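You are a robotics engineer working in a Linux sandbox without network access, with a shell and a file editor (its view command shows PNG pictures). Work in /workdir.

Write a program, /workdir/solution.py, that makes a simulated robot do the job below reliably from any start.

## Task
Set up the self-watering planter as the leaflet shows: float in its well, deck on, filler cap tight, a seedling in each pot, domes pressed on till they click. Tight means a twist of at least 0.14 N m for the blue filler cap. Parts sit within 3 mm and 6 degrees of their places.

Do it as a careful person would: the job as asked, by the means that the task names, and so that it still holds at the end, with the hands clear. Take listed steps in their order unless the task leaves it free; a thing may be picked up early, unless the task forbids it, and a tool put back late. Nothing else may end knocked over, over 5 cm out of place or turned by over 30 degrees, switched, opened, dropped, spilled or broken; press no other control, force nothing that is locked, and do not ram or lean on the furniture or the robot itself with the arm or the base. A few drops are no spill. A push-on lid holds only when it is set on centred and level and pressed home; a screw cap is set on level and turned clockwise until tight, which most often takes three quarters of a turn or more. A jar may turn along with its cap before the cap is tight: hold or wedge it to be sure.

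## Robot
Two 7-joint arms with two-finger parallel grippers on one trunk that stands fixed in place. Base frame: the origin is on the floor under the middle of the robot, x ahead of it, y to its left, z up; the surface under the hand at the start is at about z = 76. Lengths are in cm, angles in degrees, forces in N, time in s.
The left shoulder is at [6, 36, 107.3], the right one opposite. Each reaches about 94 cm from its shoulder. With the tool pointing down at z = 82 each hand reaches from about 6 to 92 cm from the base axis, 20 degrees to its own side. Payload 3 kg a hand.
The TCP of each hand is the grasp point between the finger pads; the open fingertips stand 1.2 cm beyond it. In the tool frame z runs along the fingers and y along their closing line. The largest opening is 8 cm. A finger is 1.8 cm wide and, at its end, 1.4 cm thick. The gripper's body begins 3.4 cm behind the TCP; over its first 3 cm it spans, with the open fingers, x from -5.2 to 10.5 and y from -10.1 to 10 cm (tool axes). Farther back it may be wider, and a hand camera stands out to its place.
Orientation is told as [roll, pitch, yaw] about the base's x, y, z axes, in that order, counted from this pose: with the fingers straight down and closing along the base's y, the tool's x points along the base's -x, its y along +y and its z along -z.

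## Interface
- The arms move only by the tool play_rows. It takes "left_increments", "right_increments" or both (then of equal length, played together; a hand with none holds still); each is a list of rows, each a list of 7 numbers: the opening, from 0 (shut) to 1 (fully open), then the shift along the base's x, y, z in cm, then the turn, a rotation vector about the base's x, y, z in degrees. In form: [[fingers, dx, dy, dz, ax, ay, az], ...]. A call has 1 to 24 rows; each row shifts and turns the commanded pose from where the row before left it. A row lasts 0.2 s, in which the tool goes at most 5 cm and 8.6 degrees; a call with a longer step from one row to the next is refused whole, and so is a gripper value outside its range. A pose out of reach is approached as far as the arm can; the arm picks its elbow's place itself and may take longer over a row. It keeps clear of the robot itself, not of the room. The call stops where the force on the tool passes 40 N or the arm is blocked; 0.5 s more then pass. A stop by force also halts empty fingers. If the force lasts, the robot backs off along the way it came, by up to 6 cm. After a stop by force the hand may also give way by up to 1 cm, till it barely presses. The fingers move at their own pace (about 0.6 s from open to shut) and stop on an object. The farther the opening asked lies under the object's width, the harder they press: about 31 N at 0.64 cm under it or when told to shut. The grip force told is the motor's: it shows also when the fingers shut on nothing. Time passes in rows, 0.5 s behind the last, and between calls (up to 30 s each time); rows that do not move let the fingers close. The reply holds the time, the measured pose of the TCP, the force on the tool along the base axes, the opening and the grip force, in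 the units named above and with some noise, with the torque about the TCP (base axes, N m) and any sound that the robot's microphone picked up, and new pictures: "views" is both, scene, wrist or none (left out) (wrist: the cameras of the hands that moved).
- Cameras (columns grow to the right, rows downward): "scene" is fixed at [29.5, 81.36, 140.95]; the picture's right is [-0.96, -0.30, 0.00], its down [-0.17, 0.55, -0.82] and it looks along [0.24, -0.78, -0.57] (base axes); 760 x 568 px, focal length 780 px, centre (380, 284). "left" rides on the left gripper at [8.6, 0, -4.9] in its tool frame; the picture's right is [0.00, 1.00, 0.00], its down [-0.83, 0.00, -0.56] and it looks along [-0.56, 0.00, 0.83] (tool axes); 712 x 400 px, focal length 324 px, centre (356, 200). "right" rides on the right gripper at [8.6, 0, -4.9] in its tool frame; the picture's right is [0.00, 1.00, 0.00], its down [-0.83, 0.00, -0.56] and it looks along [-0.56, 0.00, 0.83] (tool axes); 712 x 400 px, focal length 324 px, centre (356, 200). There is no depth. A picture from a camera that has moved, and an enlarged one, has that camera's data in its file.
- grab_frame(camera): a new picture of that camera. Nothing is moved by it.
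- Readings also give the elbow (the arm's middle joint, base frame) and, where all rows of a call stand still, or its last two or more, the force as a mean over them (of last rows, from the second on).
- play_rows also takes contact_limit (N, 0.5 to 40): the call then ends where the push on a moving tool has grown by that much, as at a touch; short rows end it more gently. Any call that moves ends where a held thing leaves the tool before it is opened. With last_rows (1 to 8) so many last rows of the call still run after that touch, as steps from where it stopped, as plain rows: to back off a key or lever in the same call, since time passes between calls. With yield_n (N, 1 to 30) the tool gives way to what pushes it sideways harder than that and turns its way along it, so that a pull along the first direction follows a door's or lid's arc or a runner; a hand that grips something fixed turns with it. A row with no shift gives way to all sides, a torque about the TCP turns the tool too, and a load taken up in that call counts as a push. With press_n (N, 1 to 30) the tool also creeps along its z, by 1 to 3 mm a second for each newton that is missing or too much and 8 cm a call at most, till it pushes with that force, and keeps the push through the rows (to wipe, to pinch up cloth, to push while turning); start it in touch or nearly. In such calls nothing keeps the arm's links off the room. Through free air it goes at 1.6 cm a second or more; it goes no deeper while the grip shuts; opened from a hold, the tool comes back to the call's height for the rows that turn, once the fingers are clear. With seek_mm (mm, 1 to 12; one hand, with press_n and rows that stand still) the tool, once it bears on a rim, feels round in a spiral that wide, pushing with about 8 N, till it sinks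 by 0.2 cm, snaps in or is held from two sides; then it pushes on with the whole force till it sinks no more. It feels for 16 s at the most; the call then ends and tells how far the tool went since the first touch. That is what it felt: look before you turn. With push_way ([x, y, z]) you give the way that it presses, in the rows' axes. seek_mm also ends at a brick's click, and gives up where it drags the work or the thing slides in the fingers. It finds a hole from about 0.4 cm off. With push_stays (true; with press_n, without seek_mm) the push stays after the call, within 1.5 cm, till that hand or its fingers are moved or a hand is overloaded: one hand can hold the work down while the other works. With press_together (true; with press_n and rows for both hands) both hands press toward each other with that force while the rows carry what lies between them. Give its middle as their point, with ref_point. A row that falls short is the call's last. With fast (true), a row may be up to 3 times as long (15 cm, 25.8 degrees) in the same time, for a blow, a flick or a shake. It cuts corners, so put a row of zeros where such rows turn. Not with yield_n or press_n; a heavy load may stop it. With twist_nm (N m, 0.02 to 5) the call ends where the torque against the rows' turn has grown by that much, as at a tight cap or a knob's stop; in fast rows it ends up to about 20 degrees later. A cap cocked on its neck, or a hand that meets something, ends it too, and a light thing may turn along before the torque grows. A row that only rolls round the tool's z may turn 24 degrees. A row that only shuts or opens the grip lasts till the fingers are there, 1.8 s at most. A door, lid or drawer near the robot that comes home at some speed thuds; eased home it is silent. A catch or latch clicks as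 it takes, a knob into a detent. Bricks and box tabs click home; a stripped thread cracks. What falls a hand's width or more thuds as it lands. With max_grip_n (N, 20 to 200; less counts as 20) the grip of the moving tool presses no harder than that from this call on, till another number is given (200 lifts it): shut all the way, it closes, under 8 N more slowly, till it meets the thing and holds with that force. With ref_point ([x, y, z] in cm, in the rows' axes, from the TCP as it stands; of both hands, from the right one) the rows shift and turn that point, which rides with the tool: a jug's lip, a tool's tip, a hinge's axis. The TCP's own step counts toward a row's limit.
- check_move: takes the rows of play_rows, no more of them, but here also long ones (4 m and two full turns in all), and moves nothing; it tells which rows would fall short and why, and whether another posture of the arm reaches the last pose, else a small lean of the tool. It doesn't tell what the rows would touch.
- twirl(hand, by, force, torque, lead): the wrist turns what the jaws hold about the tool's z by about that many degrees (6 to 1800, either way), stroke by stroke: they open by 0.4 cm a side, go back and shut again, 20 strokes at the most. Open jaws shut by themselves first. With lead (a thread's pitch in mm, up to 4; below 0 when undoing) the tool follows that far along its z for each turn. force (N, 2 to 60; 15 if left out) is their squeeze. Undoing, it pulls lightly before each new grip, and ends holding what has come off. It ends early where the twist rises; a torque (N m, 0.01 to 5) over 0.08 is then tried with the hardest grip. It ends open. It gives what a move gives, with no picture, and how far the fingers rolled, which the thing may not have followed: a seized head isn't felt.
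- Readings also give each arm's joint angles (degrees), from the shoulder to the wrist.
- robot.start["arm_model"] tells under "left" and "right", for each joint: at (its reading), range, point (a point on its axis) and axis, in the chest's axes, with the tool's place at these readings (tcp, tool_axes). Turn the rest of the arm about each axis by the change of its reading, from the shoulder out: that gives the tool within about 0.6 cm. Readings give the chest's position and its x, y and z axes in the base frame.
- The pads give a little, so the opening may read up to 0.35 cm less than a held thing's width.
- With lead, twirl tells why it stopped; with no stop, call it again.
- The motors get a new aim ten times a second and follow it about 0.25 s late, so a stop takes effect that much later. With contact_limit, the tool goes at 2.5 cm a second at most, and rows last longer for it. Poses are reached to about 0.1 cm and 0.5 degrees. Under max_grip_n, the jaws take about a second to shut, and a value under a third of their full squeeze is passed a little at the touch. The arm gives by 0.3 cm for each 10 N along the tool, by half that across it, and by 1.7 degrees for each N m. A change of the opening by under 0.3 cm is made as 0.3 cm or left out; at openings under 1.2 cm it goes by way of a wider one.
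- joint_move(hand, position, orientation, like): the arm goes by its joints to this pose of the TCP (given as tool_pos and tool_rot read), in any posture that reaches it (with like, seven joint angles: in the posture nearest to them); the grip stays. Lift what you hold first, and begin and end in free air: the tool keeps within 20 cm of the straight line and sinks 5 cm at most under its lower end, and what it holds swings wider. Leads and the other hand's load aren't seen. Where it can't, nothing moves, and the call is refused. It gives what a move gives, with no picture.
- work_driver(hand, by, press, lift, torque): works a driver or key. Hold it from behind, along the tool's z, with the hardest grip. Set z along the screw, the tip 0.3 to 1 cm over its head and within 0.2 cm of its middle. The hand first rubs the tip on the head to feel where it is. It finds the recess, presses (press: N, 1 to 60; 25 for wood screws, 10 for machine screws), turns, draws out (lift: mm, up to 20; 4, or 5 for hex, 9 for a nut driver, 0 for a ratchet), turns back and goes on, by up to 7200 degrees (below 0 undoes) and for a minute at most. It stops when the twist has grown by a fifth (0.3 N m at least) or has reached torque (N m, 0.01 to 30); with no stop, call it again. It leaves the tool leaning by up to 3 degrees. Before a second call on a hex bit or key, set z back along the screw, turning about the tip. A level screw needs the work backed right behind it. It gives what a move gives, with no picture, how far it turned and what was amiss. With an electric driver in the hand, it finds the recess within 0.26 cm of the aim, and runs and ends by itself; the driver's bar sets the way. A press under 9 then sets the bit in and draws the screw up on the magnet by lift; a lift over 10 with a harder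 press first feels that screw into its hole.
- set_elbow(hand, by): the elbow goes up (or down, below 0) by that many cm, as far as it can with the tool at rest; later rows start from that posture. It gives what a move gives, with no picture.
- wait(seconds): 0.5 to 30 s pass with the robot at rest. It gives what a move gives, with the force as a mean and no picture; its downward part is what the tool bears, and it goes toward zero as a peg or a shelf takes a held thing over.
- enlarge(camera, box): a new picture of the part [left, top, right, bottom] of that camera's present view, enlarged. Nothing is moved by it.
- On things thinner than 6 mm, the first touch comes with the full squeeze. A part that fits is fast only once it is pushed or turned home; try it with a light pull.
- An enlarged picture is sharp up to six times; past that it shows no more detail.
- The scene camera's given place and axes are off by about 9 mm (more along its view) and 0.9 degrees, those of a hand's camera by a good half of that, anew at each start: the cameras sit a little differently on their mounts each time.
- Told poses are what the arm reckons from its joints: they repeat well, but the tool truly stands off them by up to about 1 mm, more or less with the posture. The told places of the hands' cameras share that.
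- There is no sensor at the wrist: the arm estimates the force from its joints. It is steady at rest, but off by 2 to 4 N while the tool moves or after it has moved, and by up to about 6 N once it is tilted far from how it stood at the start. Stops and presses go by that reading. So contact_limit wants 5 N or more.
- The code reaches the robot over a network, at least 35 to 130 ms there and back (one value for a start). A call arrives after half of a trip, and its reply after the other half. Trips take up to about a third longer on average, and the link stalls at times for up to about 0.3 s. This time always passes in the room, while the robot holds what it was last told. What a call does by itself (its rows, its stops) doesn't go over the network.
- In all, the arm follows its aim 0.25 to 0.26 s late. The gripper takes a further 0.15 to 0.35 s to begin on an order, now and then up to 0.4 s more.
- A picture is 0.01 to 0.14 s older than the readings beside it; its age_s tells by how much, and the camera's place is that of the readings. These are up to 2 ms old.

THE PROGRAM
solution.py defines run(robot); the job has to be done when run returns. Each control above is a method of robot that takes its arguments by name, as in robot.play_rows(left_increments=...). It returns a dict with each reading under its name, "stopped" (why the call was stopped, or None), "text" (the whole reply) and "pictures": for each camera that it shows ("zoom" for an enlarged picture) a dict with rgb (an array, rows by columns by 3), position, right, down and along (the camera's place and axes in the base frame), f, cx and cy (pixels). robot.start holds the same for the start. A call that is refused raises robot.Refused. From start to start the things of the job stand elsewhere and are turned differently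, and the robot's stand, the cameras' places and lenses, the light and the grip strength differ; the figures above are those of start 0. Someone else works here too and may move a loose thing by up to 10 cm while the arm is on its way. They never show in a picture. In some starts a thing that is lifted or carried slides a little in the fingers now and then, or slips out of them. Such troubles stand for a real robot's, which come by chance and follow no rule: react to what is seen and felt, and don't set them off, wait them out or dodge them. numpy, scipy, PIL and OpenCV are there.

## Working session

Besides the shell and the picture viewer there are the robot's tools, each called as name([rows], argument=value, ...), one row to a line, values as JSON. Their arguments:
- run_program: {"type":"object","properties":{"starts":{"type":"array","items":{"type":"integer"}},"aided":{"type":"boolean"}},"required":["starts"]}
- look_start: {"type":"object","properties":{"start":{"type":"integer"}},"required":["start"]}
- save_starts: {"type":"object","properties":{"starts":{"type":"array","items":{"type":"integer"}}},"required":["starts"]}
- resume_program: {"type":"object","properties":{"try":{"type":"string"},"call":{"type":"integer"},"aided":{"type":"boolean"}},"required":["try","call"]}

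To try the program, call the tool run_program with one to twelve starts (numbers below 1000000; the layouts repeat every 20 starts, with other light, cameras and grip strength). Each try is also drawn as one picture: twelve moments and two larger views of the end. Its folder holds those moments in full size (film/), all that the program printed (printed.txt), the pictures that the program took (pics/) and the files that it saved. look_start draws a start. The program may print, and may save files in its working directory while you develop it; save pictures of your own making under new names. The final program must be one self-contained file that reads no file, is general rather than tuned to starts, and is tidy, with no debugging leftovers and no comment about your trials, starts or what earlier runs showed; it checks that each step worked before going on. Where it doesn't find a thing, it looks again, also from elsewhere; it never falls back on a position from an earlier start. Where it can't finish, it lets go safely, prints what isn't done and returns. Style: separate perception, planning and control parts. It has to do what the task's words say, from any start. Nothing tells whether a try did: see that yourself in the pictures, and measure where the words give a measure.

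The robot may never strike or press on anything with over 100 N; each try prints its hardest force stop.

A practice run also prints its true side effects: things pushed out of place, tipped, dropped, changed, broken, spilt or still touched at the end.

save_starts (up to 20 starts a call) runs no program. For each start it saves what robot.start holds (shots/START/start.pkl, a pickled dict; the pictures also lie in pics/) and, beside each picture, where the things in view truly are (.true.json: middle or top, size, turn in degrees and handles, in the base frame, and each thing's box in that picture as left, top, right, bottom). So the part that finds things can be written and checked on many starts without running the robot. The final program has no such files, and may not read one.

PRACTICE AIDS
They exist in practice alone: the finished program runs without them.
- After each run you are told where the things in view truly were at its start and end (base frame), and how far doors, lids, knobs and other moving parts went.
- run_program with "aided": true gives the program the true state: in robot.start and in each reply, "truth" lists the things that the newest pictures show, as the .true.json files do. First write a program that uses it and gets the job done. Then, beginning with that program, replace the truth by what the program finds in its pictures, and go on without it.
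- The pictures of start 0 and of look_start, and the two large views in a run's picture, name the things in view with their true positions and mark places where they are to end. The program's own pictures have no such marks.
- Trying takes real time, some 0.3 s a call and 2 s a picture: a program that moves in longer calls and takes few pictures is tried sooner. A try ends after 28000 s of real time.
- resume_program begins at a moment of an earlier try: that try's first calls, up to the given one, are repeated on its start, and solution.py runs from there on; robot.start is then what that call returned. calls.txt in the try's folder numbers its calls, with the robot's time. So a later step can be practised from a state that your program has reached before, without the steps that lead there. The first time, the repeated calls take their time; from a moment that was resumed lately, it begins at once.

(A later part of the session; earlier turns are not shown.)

```bash
cd /workdir && cat src/44* src/60*
```

```text
# ======================================================================================================
# Planning: grasps, places and paths
# ======================================================================================================

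class Transfer:
    """A plan: that arm takes that thing with the tool at grip, in the thing's frame, and brings it to goal."""

    def __init__(self, cost, arm, thing, grip, goal):
        self.cost, self.arm, self.thing, self.grip, self.goal = cost, arm, thing, grip, goal


class Planner:
    """Judges tool poses against what is known of the table. Costs are infinite for what can't be done."""

    def __init__(self, world):
        self.world = world
        self.shunned = []

    def shun(self, arm, pose):
        """Notes a tool pose with which that arm had no luck."""
        self.shunned.append((arm, pose))

    def crowding(self, points, wanted, things):
        """The cost of sets of points (n, m, 3) coming nearer than wanted to the table or to those things."""
        def cost(gap):
            return np.where(gap < 0.3 * wanted, 1e3, (2 - gap / wanted).clip(0) ** 2)

        total = cost(points[..., 2].min(axis=1) - TABLE_Z)
        low, high = points.min(axis=1) - 2 * wanted, points.max(axis=1) + 2 * wanted
        for thing in things:
            skin = thing.skin
            near = np.all((low < skin.max(axis=0)) & (high > skin.min(axis=0)), axis=1)
            if near.any():
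                total[near] += cost(thing.distance(points[near]).min(axis=1))
        return total

    def judge(self, arm, poses, opening, ignore=(), carrying=False, caution=1.0):
        """The cost of the arm's standing at each of the poses; caution widens the gaps that the fingers keep."""
        p, R = np.array([pose.p for pose in poses]), np.array([pose.R for pose in poses])
        costs = np.full(len(poses), np.inf)
        index = np.flatnonzero((R[:, 2, 2] < -0.4) & (abs(R[:, 2, 1]) < 0.6))
        if not len(index):
            return costs
        q, room = arm.kinematics.solve(p[index], R[index])
        index, q, room = index[room > 3], q[room > 3], room[room > 3]
        if not len(index):
            return costs
        p, R = p[index], R[index]
        things = [thing for thing in self.world.things if thing not in ignore and thing is not arm.load]
        groups = [(points, min(wanted * caution, 1.5)) for points, wanted in hand_points(opening)]
        if carrying and arm.load:
            groups.append((arm.hold.to_world(arm.load.shape.skin), 1.0))
        cost = (20 - room).clip(0) / 8
        for points, wanted in groups:
            points = np.float32(points @ R.transpose(0, 2, 1) + p[:, None])
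            cost += self.crowding(points, wanted, things) + self.intrusion(self.world.clutter.distance(points))
        joints = arm.kinematics.forward(q)[2]
        links = np.stack([joints[:, 6], *(joints[:, 5] + s * (joints[:, 3] - joints[:, 5]) for s in (0, 0.2, 0.4, 0.6))], 1)
        gaps = np.min([links[..., 2] - TABLE_Z, *(thing.distance(links) for thing in things)], axis=0) - ARM_RADIUS
        cost += np.where(gaps.min(axis=1) < 0.5, 1e3, (4 - gaps.min(axis=1)).clip(0))
        cost += self.intrusion(self.world.clutter.distance(links) - ARM_RADIUS)
        costs[index] = np.where(cost < 1e3, cost, np.inf)
        return costs

    @staticmethod
    def intrusion(gaps):
        return 0.5 * (3 - gaps.min(axis=1)).clip(0, 8) + 4 * (1.5 - gaps).clip(0, 4).mean(axis=1)

    @staticmethod
    def awkwardness(arm, poses):
        """A slight cost for leaning the tool, turning it far, and reaching across to the other side."""
        c = arm.kinematics.coordinates(np.array([pose.p for pose in poses]), np.array([pose.R for pose in poses]))
        return (norm(c[:, 3:6]) / 22) ** 2 + (c[:, 6] / 110) ** 2 + 0.06 * (8 - SIDE[arm.hand] * c[:, 1]).clip(0)

    def stances(self, arm, poses, opening, ignore=()):
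        costs = self.judge(arm, poses, opening, ignore) + self.awkwardness(arm, poses)
        for i, (who, bad) in itertools.product(np.flatnonzero(np.isfinite(costs)), self.shunned):
            if who is arm and norm(poses[i].p - bad.p) < 2:
                costs[i] += max(30 - poses[i].off(bad)[1], 0) / 3
        return costs

    def transfers(self, arm, thing, goals):
        """The best ways for that arm to bring the thing to one of the goals: one for each grip that will do."""
        grips, starts = GRIPS[thing.shape], spins(thing.pose, thing.shape)
        picks = self.stances(arm, [start @ grip for grip in grips.poses for start in starts], grips.opening)
        picks = picks.reshape(len(grips.poses), -1) + np.array(grips.costs)[:, None]
        usable = np.flatnonzero(np.isfinite(picks.min(axis=1)))
        if not len(usable) or not goals:
            return []
        ends = [end for goal in goals for end in spins(goal, thing.shape, 15 if len(goals) == 1 else 30)]
        puts = self.stances(arm, [end @ grips.poses[i] for i in usable for end in ends], grips.release, [thing])
        plans = []
        for i, put in zip(usable, puts.reshape(len(usable), -1)):
            for j in np.argsort(picks[i])[:3]:
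                grip = thing.pose.inverse() @ starts[j] @ grips.poses[i]
                plans.append(Transfer(picks[i, j] + put.min(), arm, thing, grip, ends[put.argmin()]))
        return [plan for plan in plans if np.isfinite(plan.cost)]

    def endings(self, arm, goals):
        """The poses, out of the goals, in which the arm can set down what it holds; the best come first."""
        if not goals:
            return []
        shape = arm.load.shape
        ends = [end for goal in goals for end in spins(goal, shape)]
        tools = [end @ arm.hold.inverse() for end in ends]
        costs = self.stances(arm, tools, GRIPS[shape].release) + [tool.off(arm.pose)[1] / 300 for tool in tools]
        return [ends[i] for i in np.argsort(costs) if np.isfinite(costs[i])]

    def free_spots(self, thing, count):
        """Places on the bare table or board, with room around them, not far from the thing."""
        world, ground = self.world, self.world.ground()
        xy = grid(span(24, 2), span(36, 2)) + world.one(BOARD).middle[:2] - [12, 0]
        around = np.c_[xy, ground.under(xy)][:, None] + np.vstack([circle(r, 0, gap=2)[0] for r in (2, 4.5)])
        level = np.all(abs(ground.under(around) - around[..., 2]) < 0.2, axis=1)
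        bare = np.all(world.clutter.is_open(around) | (world.one(BOARD).distance(around) < 0.2), axis=1)
        above = np.c_[xy, ground.under(xy) + 2.5]
        room = np.min([world.clutter.distance(above), *(other.distance(above) for other in world.others(thing))], axis=0)
        merit = room.clip(max=9) - 0.06 * norm(xy - thing.middle[:2]) - 0.15 * abs(xy[:, 0] - 54)
        merit[~(level & bare & (room > 4))] = -np.inf
        spots = []
        while len(spots) < count and np.isfinite(merit.max()):
            spots.append(xy[merit.argmax()])
            merit[norm(xy - spots[-1]) < 9] = -np.inf
        return np.reshape(spots, (-1, 2))

    def rests(self, thing, lying=False):
        """Poses in which the thing could wait on a free spot: standing, or lying with its top toward the robot."""
        ground, spots = self.world.ground(), self.free_spots(thing, 2 if lying else 4)
        rotations = [turn(way * EZ) @ turn(LYING[thing.shape] * EY) for way in (130, 180, 230)] if lying else [np.eye(3)]
        return [Pose(p, R) for R in rotations if len(spots) for p in ground.rest(thing.shape, R, spots)]

    def firm_places(self, trough):
        """Poses near the trough's own in which it stands level and wholly on the board; the nearest come first."""
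        board, found = self.world.one(BOARD), []
        base, outside = rectangle(13.0, 3.0, 0, 3.0)[0], rectangle(13.5, 3.7, 2.5, 1.0)[0]
        places = np.c_[grid(span(12, 1), span(12, 1)) + trough.pose.p[:2]]
        places = np.c_[places, np.full(len(places), board.pose.p[2] + BOARD.THICKNESS)]
        for yaw in span(90, 5):
            R = turn((trough.pose.yaw + yaw) * EZ)
            fits = np.all(board.distance(places[:, None] + base @ R.T - 0.5 * EZ) < 0, axis=1)
            points = places[fits, None] + outside @ R.T
            room = np.min([other.distance(points).min(axis=1, initial=9) for other in self.world.others(trough)], axis=0)
            found += [(norm(p - trough.pose.p) + abs(yaw) / 8 + 3 * max(2.5 - gap, 0), Pose(p, R))
                      for p, gap in zip(places[fits], room) if gap > 0.8]
        return [pose for _, pose in sorted(found, key=lambda entry: entry[0])]

    def routes(self, arm, goal, opening):
        """Ways from where the arm is to that pose, as lists of waypoints; the best come first."""
        start, found = arm.pose, []
        top, middle = max(start.p[2], goal.p[2]), (start.p + goal.p) / 2
        ways = [[goal]] + [[start.at_height(top + up), goal.at_height(top + up), goal] for up in (0, 3, 6, 10, 15)]
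        for back, up in itertools.product((10, 20), (3, 10)):
            via = arm.kinematics.between(start, goal, 999, max(start.off(goal)[1], 1) / 4)
            via = Pose([max(middle[0] - back, 42), middle[1], top + up], via[len(via) // 2 - 1].R)
            ways.append([start.at_height(top + up), via, goal.at_height(top + up), goal])
        ends = self.judge(arm, [start, goal], opening, carrying=True, caution=4)
        for way in ways:
            poses = [pose for a, b in zip([start] + way, way) for pose in arm.kinematics.between(a, b, 2.0, 10)]
            costs = self.judge(arm, poses, opening, carrying=True, caution=4)
            for end, cost in zip((start, goal), ends):
                near = np.array([pose.off(end) for pose in poses]) < (4, 12)
                costs[near.all(axis=1) & np.isinf(costs) & np.isinf(cost)] = 0
            found.append((costs.max() + 0.05 * costs.sum() + 0.04 * len(poses), way))
            if costs.max() < 0.5:
                break
        return [way for cost, way in sorted(found, key=lambda entry: entry[0]) if np.isfinite(cost)]

    def viewpoints(self, arm, point, distance, used=()):
        """Tool poses from which the hand's camera sees that point, unlike the used ones; the best come first."""
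        poses = [arm.aimed(point, yaw, lean, distance) for yaw in span(120, 20) for lean in (-22, -10, 2, 14)]
        costs = self.judge(arm, poses, arm.opening, carrying=True, caution=5) + self.awkwardness(arm, poses)
        around, things = point + grid((-1.5, 1.5), (-1.5, 1.5), (1.0,)), self.world.others(arm.load)
        things = [thing for thing in things if thing.distance(point) > 1]
        for i in np.flatnonzero(np.isfinite(costs)):
            eye = (poses[i] @ arm.eye).p
            costs[i] += 6 * np.any([np.zeros(4), *(thing.hides(around, eye) for thing in things)], axis=0).mean()
            costs[i] += sum(max(35 - angle_between(eye - point, view.eye.p - point), 0) / 5 for view in used)
        return [poses[i] for i in np.argsort(costs) if np.isfinite(costs[i])]


# ======================================================================================================
# Control: one arm, its gripper and its camera
# ======================================================================================================

class Arm:
    """Sends rows to one arm and keeps its readings. What it holds (load) rides with it, at hold in the tool frame."""

    GRIP_N, MOST_ROWS = 20, 24

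    def __init__(self, robot, hand):
        self.robot, self.hand = robot, hand
        self.kinematics, self.camera = Kinematics(hand, robot.start), Camera()
        self.load = self.hold = None
        self.snaps = 0
        self.read(robot.start)
        self.order = min(self.opening, 8.0)
        self.lens = View(self.camera, robot.start["pictures"][hand], self.pose, self.opening)
        self.eye = self.pose.inverse() @ self.lens.told
        self.home = Pose([38, 48 * SIDE[hand], 108], TOOL_DOWN)

    def read(self, reply):
        R = Rotation.from_euler("xyz", reply[f"{self.hand}_tool_rot"], degrees=True).as_matrix()
        self.pose = Pose(reply[f"{self.hand}_tool_pos"], R @ TOOL_DOWN)
        self.opening = reply[f"{self.hand}_opening"]
        self.force = np.array(reply[f"{self.hand}_contact_force"])
        self.joints = np.array(reply[f"{self.hand}_joint angles"])
        if self.load:
            self.load.pose = self.pose @ self.hold

    def call(self, control, **arguments):
        try:
            reply = getattr(self.robot, control)(**arguments)
        except self.robot.Refused as refusal:
            raise Trouble(f"{control} was refused: {refusal}") from refusal
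        self.read(reply)
        self.snaps += "snap" in str(reply.get("heard"))
        return reply

    def rows(self, poses):
        return [[self.order / 8, *map(float, b.p - a.p), *map(float, turn_vector(b.R @ a.R.T))]
                for a, b in zip([self.pose] + poses, poses)]

    def play(self, poses, **options):
        """Moves through the poses, a row for each; returns the last reply."""
        rows = self.rows(poses)
        for first in range(0, len(rows), self.MOST_ROWS):
            reply = self.call("play_rows", **{f"{self.hand}_increments": rows[first:first + self.MOST_ROWS]}, **options)
            if reply["stopped"]:
                break
        if self.load and reply["stopped"]:
            self.call("wait", seconds=1.0)
        if self.load and self.opening < GRIPS[self.load.shape].width / 2 - 0.1:
            load, self.load = self.load, None
            raise Lost(load, f"the {load.name} slipped out of the fingers")
        return reply

    def path(self, waypoints, step, turn_step, eased=False):
        return [pose for a, b in zip([self.pose] + waypoints, waypoints)
                for pose in self.kinematics.between(a, b, step, turn_step, eased)]

    def can_follow(self, waypoints):
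        """Asks the robot whether it reaches all along that way from its present posture."""
        rows = self.rows(self.path(waypoints, 40, 50))
        try:
            return "every row is in reach" in self.robot.check_move(**{f"{self.hand}_increments": rows})["text"]
        except self.robot.Refused:
            return False

    def follow(self, waypoints, step=4.8):
        """Moves through free air. After a push the arm aims deeper than it stands, so a miss is made up for."""
        goal = waypoints[-1]
        reply = self.play(self.path(waypoints, step, 8.3, eased=True) + [goal])
        if not reply["stopped"] and 0.4 < self.pose.off(goal)[0] < 2.5:
            reply = self.play(self.path([goal], step, 8.3) + [goal])
        if reply["stopped"] or self.pose.off(goal)[0] > 1.0:
            raise Trouble(f"the {self.hand} arm did not get where it should: {reply['stopped'] or 'it fell short'}")

    def usual_joints(self):
        return self.kinematics.solve(self.pose.p[None], self.pose.R[None])[0][0]

    def wound_up(self, by):
        """Whether a joint stands that far from the posture that the plans reckon with."""
        return abs(self.joints - self.usual_joints()).max() > by

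    def unwind(self):
        orientation = Rotation.from_matrix(self.pose.R @ TOOL_DOWN).as_euler("xyz", degrees=True)
        self.call("joint_move", hand=self.hand, position=self.pose.p.tolist(), orientation=orientation.tolist(),
                  like=self.usual_joints().tolist())

    def settle(self, pose):
        """Goes to a pose close by, and corrects what is left."""
        self.follow([pose], 2.0)
        for _ in range(2):
            if np.any(np.greater(self.pose.off(pose), (0.025, 0.15))):
                self.follow([pose])

    def feel(self, *stages, limit=6.0):
        """Moves through (pose, cm a row) stages till the tool touches something; returns the reply."""
        poses = [self.pose]
        for pose, step in stages:
            poses += self.kinematics.between(poses[-1], pose, step, 3.0)
        return self.play(poses[1:], contact_limit=limit)

    def press(self, force, rows=6, **options):
        return self.play([self.pose] * rows, press_n=force, **options)

    def twirl(self, by, torque, pitch):
        """Turns what lies between the fingers; returns whether it came to bear that torque."""
        reply = self.call("twirl", hand=self.hand, by=by, force=25, torque=torque, lead=pitch)
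        self.order = self.opening
        return "torque asked" in reply["text"]

    def open_to(self, opening):
        self.order = opening
        self.play([self.pose] * 2, max_grip_n=self.GRIP_N)

    def aimed(self, point, yaw, lean, distance):
        """The tool pose at which the camera looks at the point from that distance."""
        R = tool_rotation(yaw, lean)
        return Pose(point - R @ self.eye.along(distance).p, R)

    def look(self, points=None):
        """A picture of all that the camera sees, or an enlarged one of the given points."""
        if points is None:
            reply = self.robot.grab_frame(camera=self.hand)
        else:
            size = self.lens.size
            pixels = self.lens.pixels((self.pose @ self.eye @ self.camera.mount).to_local(points)).clip(0, size)
            half = size / 2 * np.clip(np.max(np.ptp(pixels, axis=0) / size) * 1.1, 1 / 6, 0.995)
            centre = np.clip((pixels.min(axis=0) + pixels.max(axis=0)) / 2, half, size - half)
            reply = self.robot.enlarge(camera=self.hand, box=[*map(float, centre - half), *map(float, centre + half)])
        return View(self.camera, next(iter(reply["pictures"].values())), self.pose, self.opening)
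```

```bash
cd /workdir && cat src/62* src/64* src/70*
```

```text
# ======================================================================================================
# Control: getting about, and looking
# ======================================================================================================

class Mover:
    """Moves one arm at a time along planned ways; the other waits at its home, off to the side."""

    def __init__(self, robot, planner):
        self.planner = planner
        self.arms = [Arm(robot, hand) for hand in HANDS]

    def travel(self, arm, goals, alone=True):
        """Takes the arm to the first of the goals to which there is a way, and returns that one's number."""
        if alone:
            self.park(self.other(arm))
            if not arm.load and arm.wound_up(80):
                self.park(arm)
        for number, goal in enumerate(goals[:6]):
            for way in self.planner.routes(arm, goal, max(arm.order, arm.opening))[:3]:
                if arm.can_follow(way):
                    arm.follow(way)
                    return number
        raise Trouble(f"the {arm.hand} arm finds no way")

    def park(self, arm):
        if arm.pose.off(arm.home)[0] > 2:
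            self.travel(arm, [arm.home], alone=False)
            if not arm.load and arm.wound_up(35):
                arm.unwind()

    def back_off(self):
        """Gets the hands out from between things: straight up with a load, else back the way they point."""
        for arm in self.arms:
            for distance in (0, 3, 6, 9):
                pose = arm.pose.shifted(distance * EZ) if arm.load else arm.pose.along(-distance)
                if np.isfinite(self.planner.judge(arm, [pose], arm.opening, carrying=True, caution=6)[0]):
                    break
            if distance and arm.can_follow([pose]):
                arm.follow([pose], 1.5)

    def other(self, arm):
        return self.arms[arm is self.arms[0]]

    def holds(self, thing):
        """The arm that holds the thing, if any does."""
        return next((arm for arm in self.arms if arm.load is thing), None)

    def nearest(self, point):
        return min(self.arms, key=lambda arm: norm(arm.pose.p - point))

    def arm_for(self, point):
        """The arm that holds something, or else the one on that side."""
        return max(self.arms, key=lambda arm: (arm.load is not None, SIDE[arm.hand] * point[1]))


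class Scout:
    """Takes the pictures from which things are found."""

    # Each view: the point looked at, from the board's middle and to the hand's own side; yaw, lean and distance.
    SURVEY = [(2, 10, 0, 15, 42), (3, 12, 45, -10, 36), (3, 10, 0, -22, 36), (3, 8, -45, -5, 36),
              (10, 27, -55, -5, 38), (8, 30, 0, -15, 34), (-8, 20, 0, -20, 34)]

    def __init__(self, world, mover):
        self.world, self.mover = world, mover
        self.leads, self.doubted = [], None

    def high_view(self, arm, pose):
        """Goes, high over the table, to that pose or the nearest that the arm reaches, and takes a picture."""
        for _ in range(30):
            if arm.kinematics.reaches(pose):
                break
            out = (pose.p - arm.kinematics.points[0]) * [1, 1, 0]
            pose = pose.shifted(1.5 * unit(out) * np.sign(55 - norm(out)))
        if arm.can_follow([pose]):
            arm.follow([pose])
        return arm.look()

    def survey(self):
        """Finds everything, with both cameras from many sides."""
        world, arms, views, close_views = self.world, self.mover.arms, [], []
        for arm in arms:
            arm.follow([arm.home])
        for arm in arms:
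            views.append(self.high_view(arm, Pose([45, 14 * SIDE[arm.hand], 112], TOOL_DOWN)))
            arm.camera.balance(views[-1])
            arm.follow([arm.home])
        board = Search(BOARD, views, Ground()).long_thing(np.array([65, 0]), 30)
        for arm in arms:
            side = SIDE[arm.hand]
            for x, y, yaw, lean, distance in self.SURVEY:
                views.append(self.high_view(arm, arm.aimed(board.middle + [x, side * y, 0], side * yaw, lean, distance)))
                if y < 15:
                    close_views.append(arm.look(board.middle + [1, 0, 2] + circle(10, 0)[0]))
            arm.follow([arm.home])
        world.find_large(board, views, close_views)
        for shape in (POT, PLUG, CAP, FLOAT, DOME):
            doubtful = world.find_parts(shape, views, world.one(BOARD).middle, np.array([25, 50]))
            self.leads += doubtful * (shape in world.missing())
        for view in views:
            world.clutter.add(view, world.things)
        world.clutter.conclude(world.things)

    def views_of(self, point, count, distance):
        """Pictures of a place from different sides."""
        arm, views = self.mover.arm_for(point), []
        for _ in range(count):
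            self.mover.travel(arm, self.mover.planner.viewpoints(arm, point, distance, views))
            views.append(arm.look())
        return views

    def forget(self, thing):
        """Notes that a thing has to be looked for anew, first near where it was."""
        if thing.shape.round:
            self.world.things.remove(thing)
            self.world.fitted = [other for other in self.world.fitted if other is not thing]
            self.leads.insert(0, thing.middle * [1, 1, 0] + (TABLE_Z + 3) * EZ)
        else:
            self.doubted = thing

    def find_missing(self):
        """Looks for what was lost: where it was last, and then all over the place of work."""
        world = self.world
        if self.doubted:
            world.find_again(self.doubted, self.views_of(self.doubted.middle, 4, 38))
            self.doubted = None
        places = self.leads + list(world.one(BOARD).middle + grid((-14, 6), (-36, -12, 12, 36), (2,)))
        self.leads = []
        for place in sorted(places, key=lambda place: norm(place - places[0])):
            if not world.missing():
                return
            views = self.views_of(place, 3, 32)
            if world.one(TROUGH).distance(place) < 6:
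                world.refit_planter(views)
            for shape in world.missing():
                world.find_seated(shape, views)
            for shape in world.missing():
                world.find_parts(shape, views, place, 16)
        if world.missing():
            raise Trouble(f"a {world.missing()[0].name} is not to be found")


# ======================================================================================================
# Control: taking a part up and setting it down
# ======================================================================================================

class Handler:
    """Grasps and places under the eye of the hand's camera, and by feel over the last centimetres."""

    HOVER, APPROACH = 5.0, 9.0

    def __init__(self, world, mover):
        self.world, self.mover, self.planner = world, mover, mover.planner

    @staticmethod
    def close_look(arm, thing, margin=1.0):
        return arm.look(thing.pose.to_world(grid(*zip(thing.shape.low - margin, thing.shape.high + margin))))

    def reach_for(self, arm, thing, grip, alone=True):
        """Brings the open fingers around the thing, looking on the way."""
        planned, opening, views = thing.pose @ grip, GRIPS[thing.shape].opening, []
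        try:
            arm.order = opening
            self.mover.travel(arm, [planned.along(-self.APPROACH)], alone)
        except Trouble:
            self.planner.shun(arm, planned)
            raise
        for gone in self.world.gone(arm.look(), thing):
            raise Lost(gone, f"a {gone.name} is no longer where it was seen")
        for back, then in ((self.APPROACH, 3.5), (3.5, 0.0)):
            views.append(self.close_look(arm, thing))
            before = thing.pose
            self.world.refit(thing, views[-1:])
            if len(views) > 1 and thing.pose.off(before)[0] < 0.6:
                self.world.refit(thing, views)
            tool = thing.pose @ grip
            if np.any(np.greater(tool.off(planned), (0.6, 6))):
                if tool.off(planned)[0] > 2 or np.isinf(self.planner.judge(arm, [tool], opening)[0]):
                    raise Trouble(f"the {thing.name} lies otherwise than planned for")
            arm.follow([tool.along(-back)], 2.0)
            if arm.feel((tool.along(-then - 0.6), 0.5), (tool.along(-then), 0.2), limit=8)["stopped"]:
                self.planner.shun(arm, tool)
                raise Lost(thing, f"the hand touched something on its way to the {thing.name}")
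        arm.settle(tool)

    def take(self, plan):
        arm, thing, grips = plan.arm, plan.thing, GRIPS[plan.thing.shape]
        self.reach_for(arm, thing, plan.grip)
        arm.open_to(0)
        if not -0.5 < arm.opening - grips.width < 0.35:
            self.planner.shun(arm, arm.pose)
            arm.open_to(grips.opening)
            raise Lost(thing, f"the fingers did not shut on the {thing.name} as they should")
        if thing.shape is DECK and not self.world.of(STAND):
            self.world.things.append(Thing(STAND, thing.pose))
        arm.load, arm.hold = thing, arm.pose.inverse() @ thing.pose
        arm.follow([arm.pose.shifted(3.5 * EZ)], 1.2)

    def hover(self, arm, seat, goals):
        """Brings the load over its seat and measures both; returns the tool pose in which it will sit."""
        load, world = arm.load, self.world
        for _ in range(4):
            lift = (seat.entry + self.HOVER) * seat.up
            ends = self.planner.endings(arm, goals or [seat.pose])
            if not ends:
                raise Trouble(f"the {load.name} can't be set down the way it is held")
            end = ends[self.mover.travel(arm, [(end @ arm.hold.inverse()).shifted(lift) for end in ends])]
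            offset = seat.base.pose.inverse() @ end
            close = arm.look(np.vstack([load.skin, end.to_world(load.shape.skin * [1.3, 1.3, 1])]))
            held = Search(load.shape, [close], None).held(load.pose, arm.pose)
            if held.match > 0.35:
                load.move_to(held.pose)
                arm.hold = arm.pose.inverse() @ load.pose
            if seat.base in world.fitted:
                world.refit_planter([arm.look()])
                world.refit_base(seat.base, close)
            tool = seat.base.pose @ offset @ arm.hold.inverse()
            if np.all(np.less(tool.shifted(lift).off(arm.pose), (0.5, 3))):
                return tool
        raise Trouble(f"the {load.name} does not come to rest over its place")

    def lower(self, arm, seat, tool):
        """Lets the load down; returns how far it stays above its seat."""
        def left():
            return (arm.pose.p - tool.p) @ seat.up

        arm.settle(tool.shifted((seat.entry + 0.5) * seat.up))
        arm.feel((tool.shifted(max(seat.entry - 0.4, 0) * seat.up), 0.1), (tool.shifted(0.02 * seat.up), 0.18))
        if left() > 0.3 and seat.shape in (FLOAT, DECK, CAP) and seat.base in self.world.fitted:
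            arm.press(8, seek_mm=3, push_way=list(map(float, -seat.up)))
        return left()

    def let_go(self, arm):
        grips, arm.load = GRIPS[arm.load.shape], None
        arm.open_to(grips.release)
        arm.follow([arm.pose.along(-2), arm.pose.along(-7)], 2.0)

    def put(self, arm, seat, goals=None):
        """Sets the load into its seat, lets go and backs off."""
        for _ in range(3):
            tool = self.hover(arm, seat, goals)
            if self.lower(arm, seat, tool) < (0.6 if seat.shape in (POT, PLUG) or goals else 0.3):
                return self.let_go(arm)
            arm.follow([tool.shifted((seat.entry + self.HOVER) * seat.up)], 1.5)
        raise Trouble(f"the {seat.shape.name} does not go into its place")

    def check(self, arm, seat, thing):
        views = [arm.look()]
        self.world.refit_planter(views)
        if not self.world.seen_in(seat, thing, views):
            raise Lost(thing, f"the {thing.name} does not sit as it should")

    def touch(self, arm, spot, ignore, yaws, leans):
        """Brings the shut fingertips down on that spot till they touch it."""
        tools = [spot @ Pose(R=tool_rotation(yaw, lean)).along(-1.2) for yaw in yaws for lean in leans]
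        costs = self.planner.stances(arm, tools, 0, ignore) + [tool.off(arm.pose)[1] / 60 for tool in tools]
        tools = [tools[i] for i in np.argsort(costs)]
        arm.order = 0
        tool = tools[self.mover.travel(arm, [tool.shifted(3 * spot.axis) for tool in tools])]
        arm.settle(tool.shifted(0.8 * spot.axis))
        if not arm.feel((tool.shifted(-0.7 * spot.axis), 0.12))["stopped"]:
            raise Lost(ignore[0], f"the {ignore[0].name} was not felt where it was seen")

    def set_down(self, arm):
        """Gets rid of the load on a free spot, or else right under the hand."""
        thing = arm.load
        rests = self.planner.rests(thing) + self.planner.rests(thing, lying=True) if thing.shape.round else []
        if self.planner.endings(arm, rests):
            return self.put_aside(arm, rests)
        arm.feel((arm.pose.shifted((TABLE_Z - thing.skin[:, 2].min()) * EZ), 0.2))
        self.let_go(arm)
        raise Lost(thing, f"the {thing.name} had to be set down where it was")

    def put_aside(self, arm, goals):
        """Sets the load down in one of those poses on the table or the board, and sees how it stays."""
        thing = arm.load
        self.put(arm, Seat(thing.shape, Thing(BOARD, Pose()), Pose(), entry=0.2), goals)
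        self.world.refit(thing, [self.close_look(arm, thing, 2.0)])


# ======================================================================================================
# The job
# ======================================================================================================

class Job:
    """The leaflet's steps in their order, each checked, and tried anew where it went wrong."""

    TRIES, DETOUR = 10, 6.0
    TORQUE, PITCH_MM = 0.25, 3

    def __init__(self, robot):
        self.world = World()
        self.planner = Planner(self.world)
        self.mover = Mover(robot, self.planner)
        self.scout = Scout(self.world, self.mover)
        self.handler = Handler(self.world, self.mover)
        self.clicked = set()

    def steps(self):
        yield "find the parts", self.scout.survey
        yield "stand the trough firmly", self.steady_trough
        yield "put the float in its well", partial(self.fit, FLOAT)
        yield "put the deck on", partial(self.fit, DECK)
        yield "screw the filler cap tight", self.screw_cap
        for shape, number in itertools.product((POT, PLUG), range(3)):
            yield f"put {shape.name} {number + 1} in", partial(self.fit, shape, number)
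        for number in range(3):
            yield f"press dome {number + 1} on", partial(self.click_dome, number)

    def run(self):
        steps = list(self.steps())
        while steps and self.attempt(*steps[0]):
            steps.pop(0)
        for arm in self.mover.arms:
            self.attempt(f"clear the {arm.hand} hand", partial(self.clear, arm), looking=False)
        print("Not done: " + "; ".join(name for name, _ in steps) + "." if steps else "The planter is set up.")

    def attempt(self, name, action, looking=True):
        """Tries a step till it works; before a new try the hands back off, and what was lost is looked for."""
        for tries in range(self.TRIES):
            try:
                if tries:
                    self.mover.back_off()
                if looking and self.world.things:
                    self.scout.find_missing()
                action()
                return True
            except Trouble as trouble:
                print(f"To {name}: {trouble}.")
                if isinstance(trouble, Lost):
                    self.scout.forget(trouble.thing)
        return False

    def clear(self, arm):
        if arm.load:
            self.handler.set_down(arm)
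        self.mover.park(arm)

    def best_transfer(self, things, goals_of):
        plans = [plan for thing in things for goals in [goals_of(thing)]
                 for arm in self.mover.arms for plan in self.planner.transfers(arm, thing, goals)]
        return min(plans, key=lambda plan: plan.cost, default=None)

    def take_for(self, seat):
        """Takes up a part for that seat; one that lies badly for it is first stood or laid on a free spot."""
        for arm in self.mover.arms:
            if arm.load and arm.load.shape is seat.shape and self.planner.endings(arm, [seat.pose]):
                return arm
            if arm.load:
                self.handler.set_down(arm)
        for _ in range(4):
            things = self.world.loose(seat.shape)
            things = [thing for thing in things if self.world.is_on_planter(thing)] or things
            direct, aside = self.best_transfer(things, lambda thing: [seat.pose]), None
            if seat.shape.round and (not direct or direct.thing.pose.tilt > 45):
                aside = self.best_transfer(things, self.planner.rests)
            if direct and not (aside and aside.cost + self.DETOUR < direct.cost):
                self.handler.take(direct)
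                return direct.arm
            if seat.shape.round:
                aside = aside or self.best_transfer(things, partial(self.planner.rests, lying=True))
            if not aside:
                break
            self.handler.take(aside)
            self.handler.put_aside(aside.arm, [aside.goal])
        raise Trouble(f"no {seat.shape.name} can be grasped")

    def fit(self, shape, number=0):
        """Brings a part into its seat, unless one sits there already, and returns it."""
        world, seat = self.world, self.world.seats(shape)[number]
        for thing in world.of(shape):
            if seat.holds(thing) and not self.mover.holds(thing):
                world.admit(thing, seat, seat.depth(thing))
                return thing
        arm = self.take_for(seat)
        thing = arm.load
        self.handler.put(arm, seat)
        self.handler.check(arm, seat, thing)
        return thing

    def steady_trough(self):
        """Sets the trough wholly onto the board where it would rock under a push."""
        trough = self.world.one(TROUGH)
        if self.mover.holds(trough) or not self.world.stands_firm(trough):
            goals = self.planner.firm_places(trough)[:60:10]
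            plans = (self.best_transfer([trough], lambda _: [goal]) for goal in goals)
            plan = None if self.mover.holds(trough) else next(filter(None, plans), None)
            if plan:
                self.handler.take(plan)
            if self.mover.holds(trough):
                self.handler.put_aside(self.mover.holds(trough), [plan.goal] if plan else goals)
        self.world.level = trough.pose.p[2]

    def screw_cap(self):
        """Sets the cap on and turns it till it is tight, while the other hand holds the planter down."""
        cap, seat = self.fit(CAP), self.world.seats(CAP)[0]
        arm = self.mover.arm_for(cap.middle - seat.base.middle)
        helper = self.mover.other(arm)
        spot = seat.base.pose @ Pose([0.7 - DECK.HALF[0], 0, DECK.THICKNESS])
        self.handler.touch(helper, spot, [seat.base, self.world.one(TROUGH)], span(30, 15), (0, 10, 20))
        helper.press(10, push_way=[0, 0, -1], push_stays=True)
        grips = [Pose([0, 0, 1.35], tool_rotation(yaw)) for yaw in range(0, 360, 15)]
        costs = self.planner.stances(arm, [cap.pose @ grip for grip in grips], GRIPS[CAP].opening)
        self.handler.reach_for(arm, cap, grips[np.argmin(costs)], alone=False)
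        tight = any(arm.twirl(360, self.TORQUE, self.PITCH_MM) for _ in range(5))
        arm.follow([arm.pose.along(-7)], 2.0)
        helper.follow([helper.pose.along(-7)], 2.0)
        self.handler.check(arm, seat, cap)
        if not tight or seat.depth(cap) < seat.travel / 2:
            raise Trouble("the cap did not go down tight")

    def click_dome(self, number):
        """Sets a dome on, and presses on its knob, harder and harder, till it clicks."""
        dome, seat = self.fit(DOME, number), self.world.seats(DOME)[number]
        arm = self.mover.nearest(dome.middle)
        if number not in self.clicked:
            snaps = arm.snaps
            self.handler.touch(arm, dome.pose.along(DOME.height), [dome], range(0, 360, 15), (0,))
            for force in (10, 15, 20, 25, 30):
                if arm.snaps == snaps:
                    arm.press(force)
            if arm.snaps == snaps:
                raise Lost(dome, "no click was heard")
            self.clicked.add(number)
            arm.follow([arm.pose.along(-4)], 2.0)


def run(robot):
    Job(robot).run()
```

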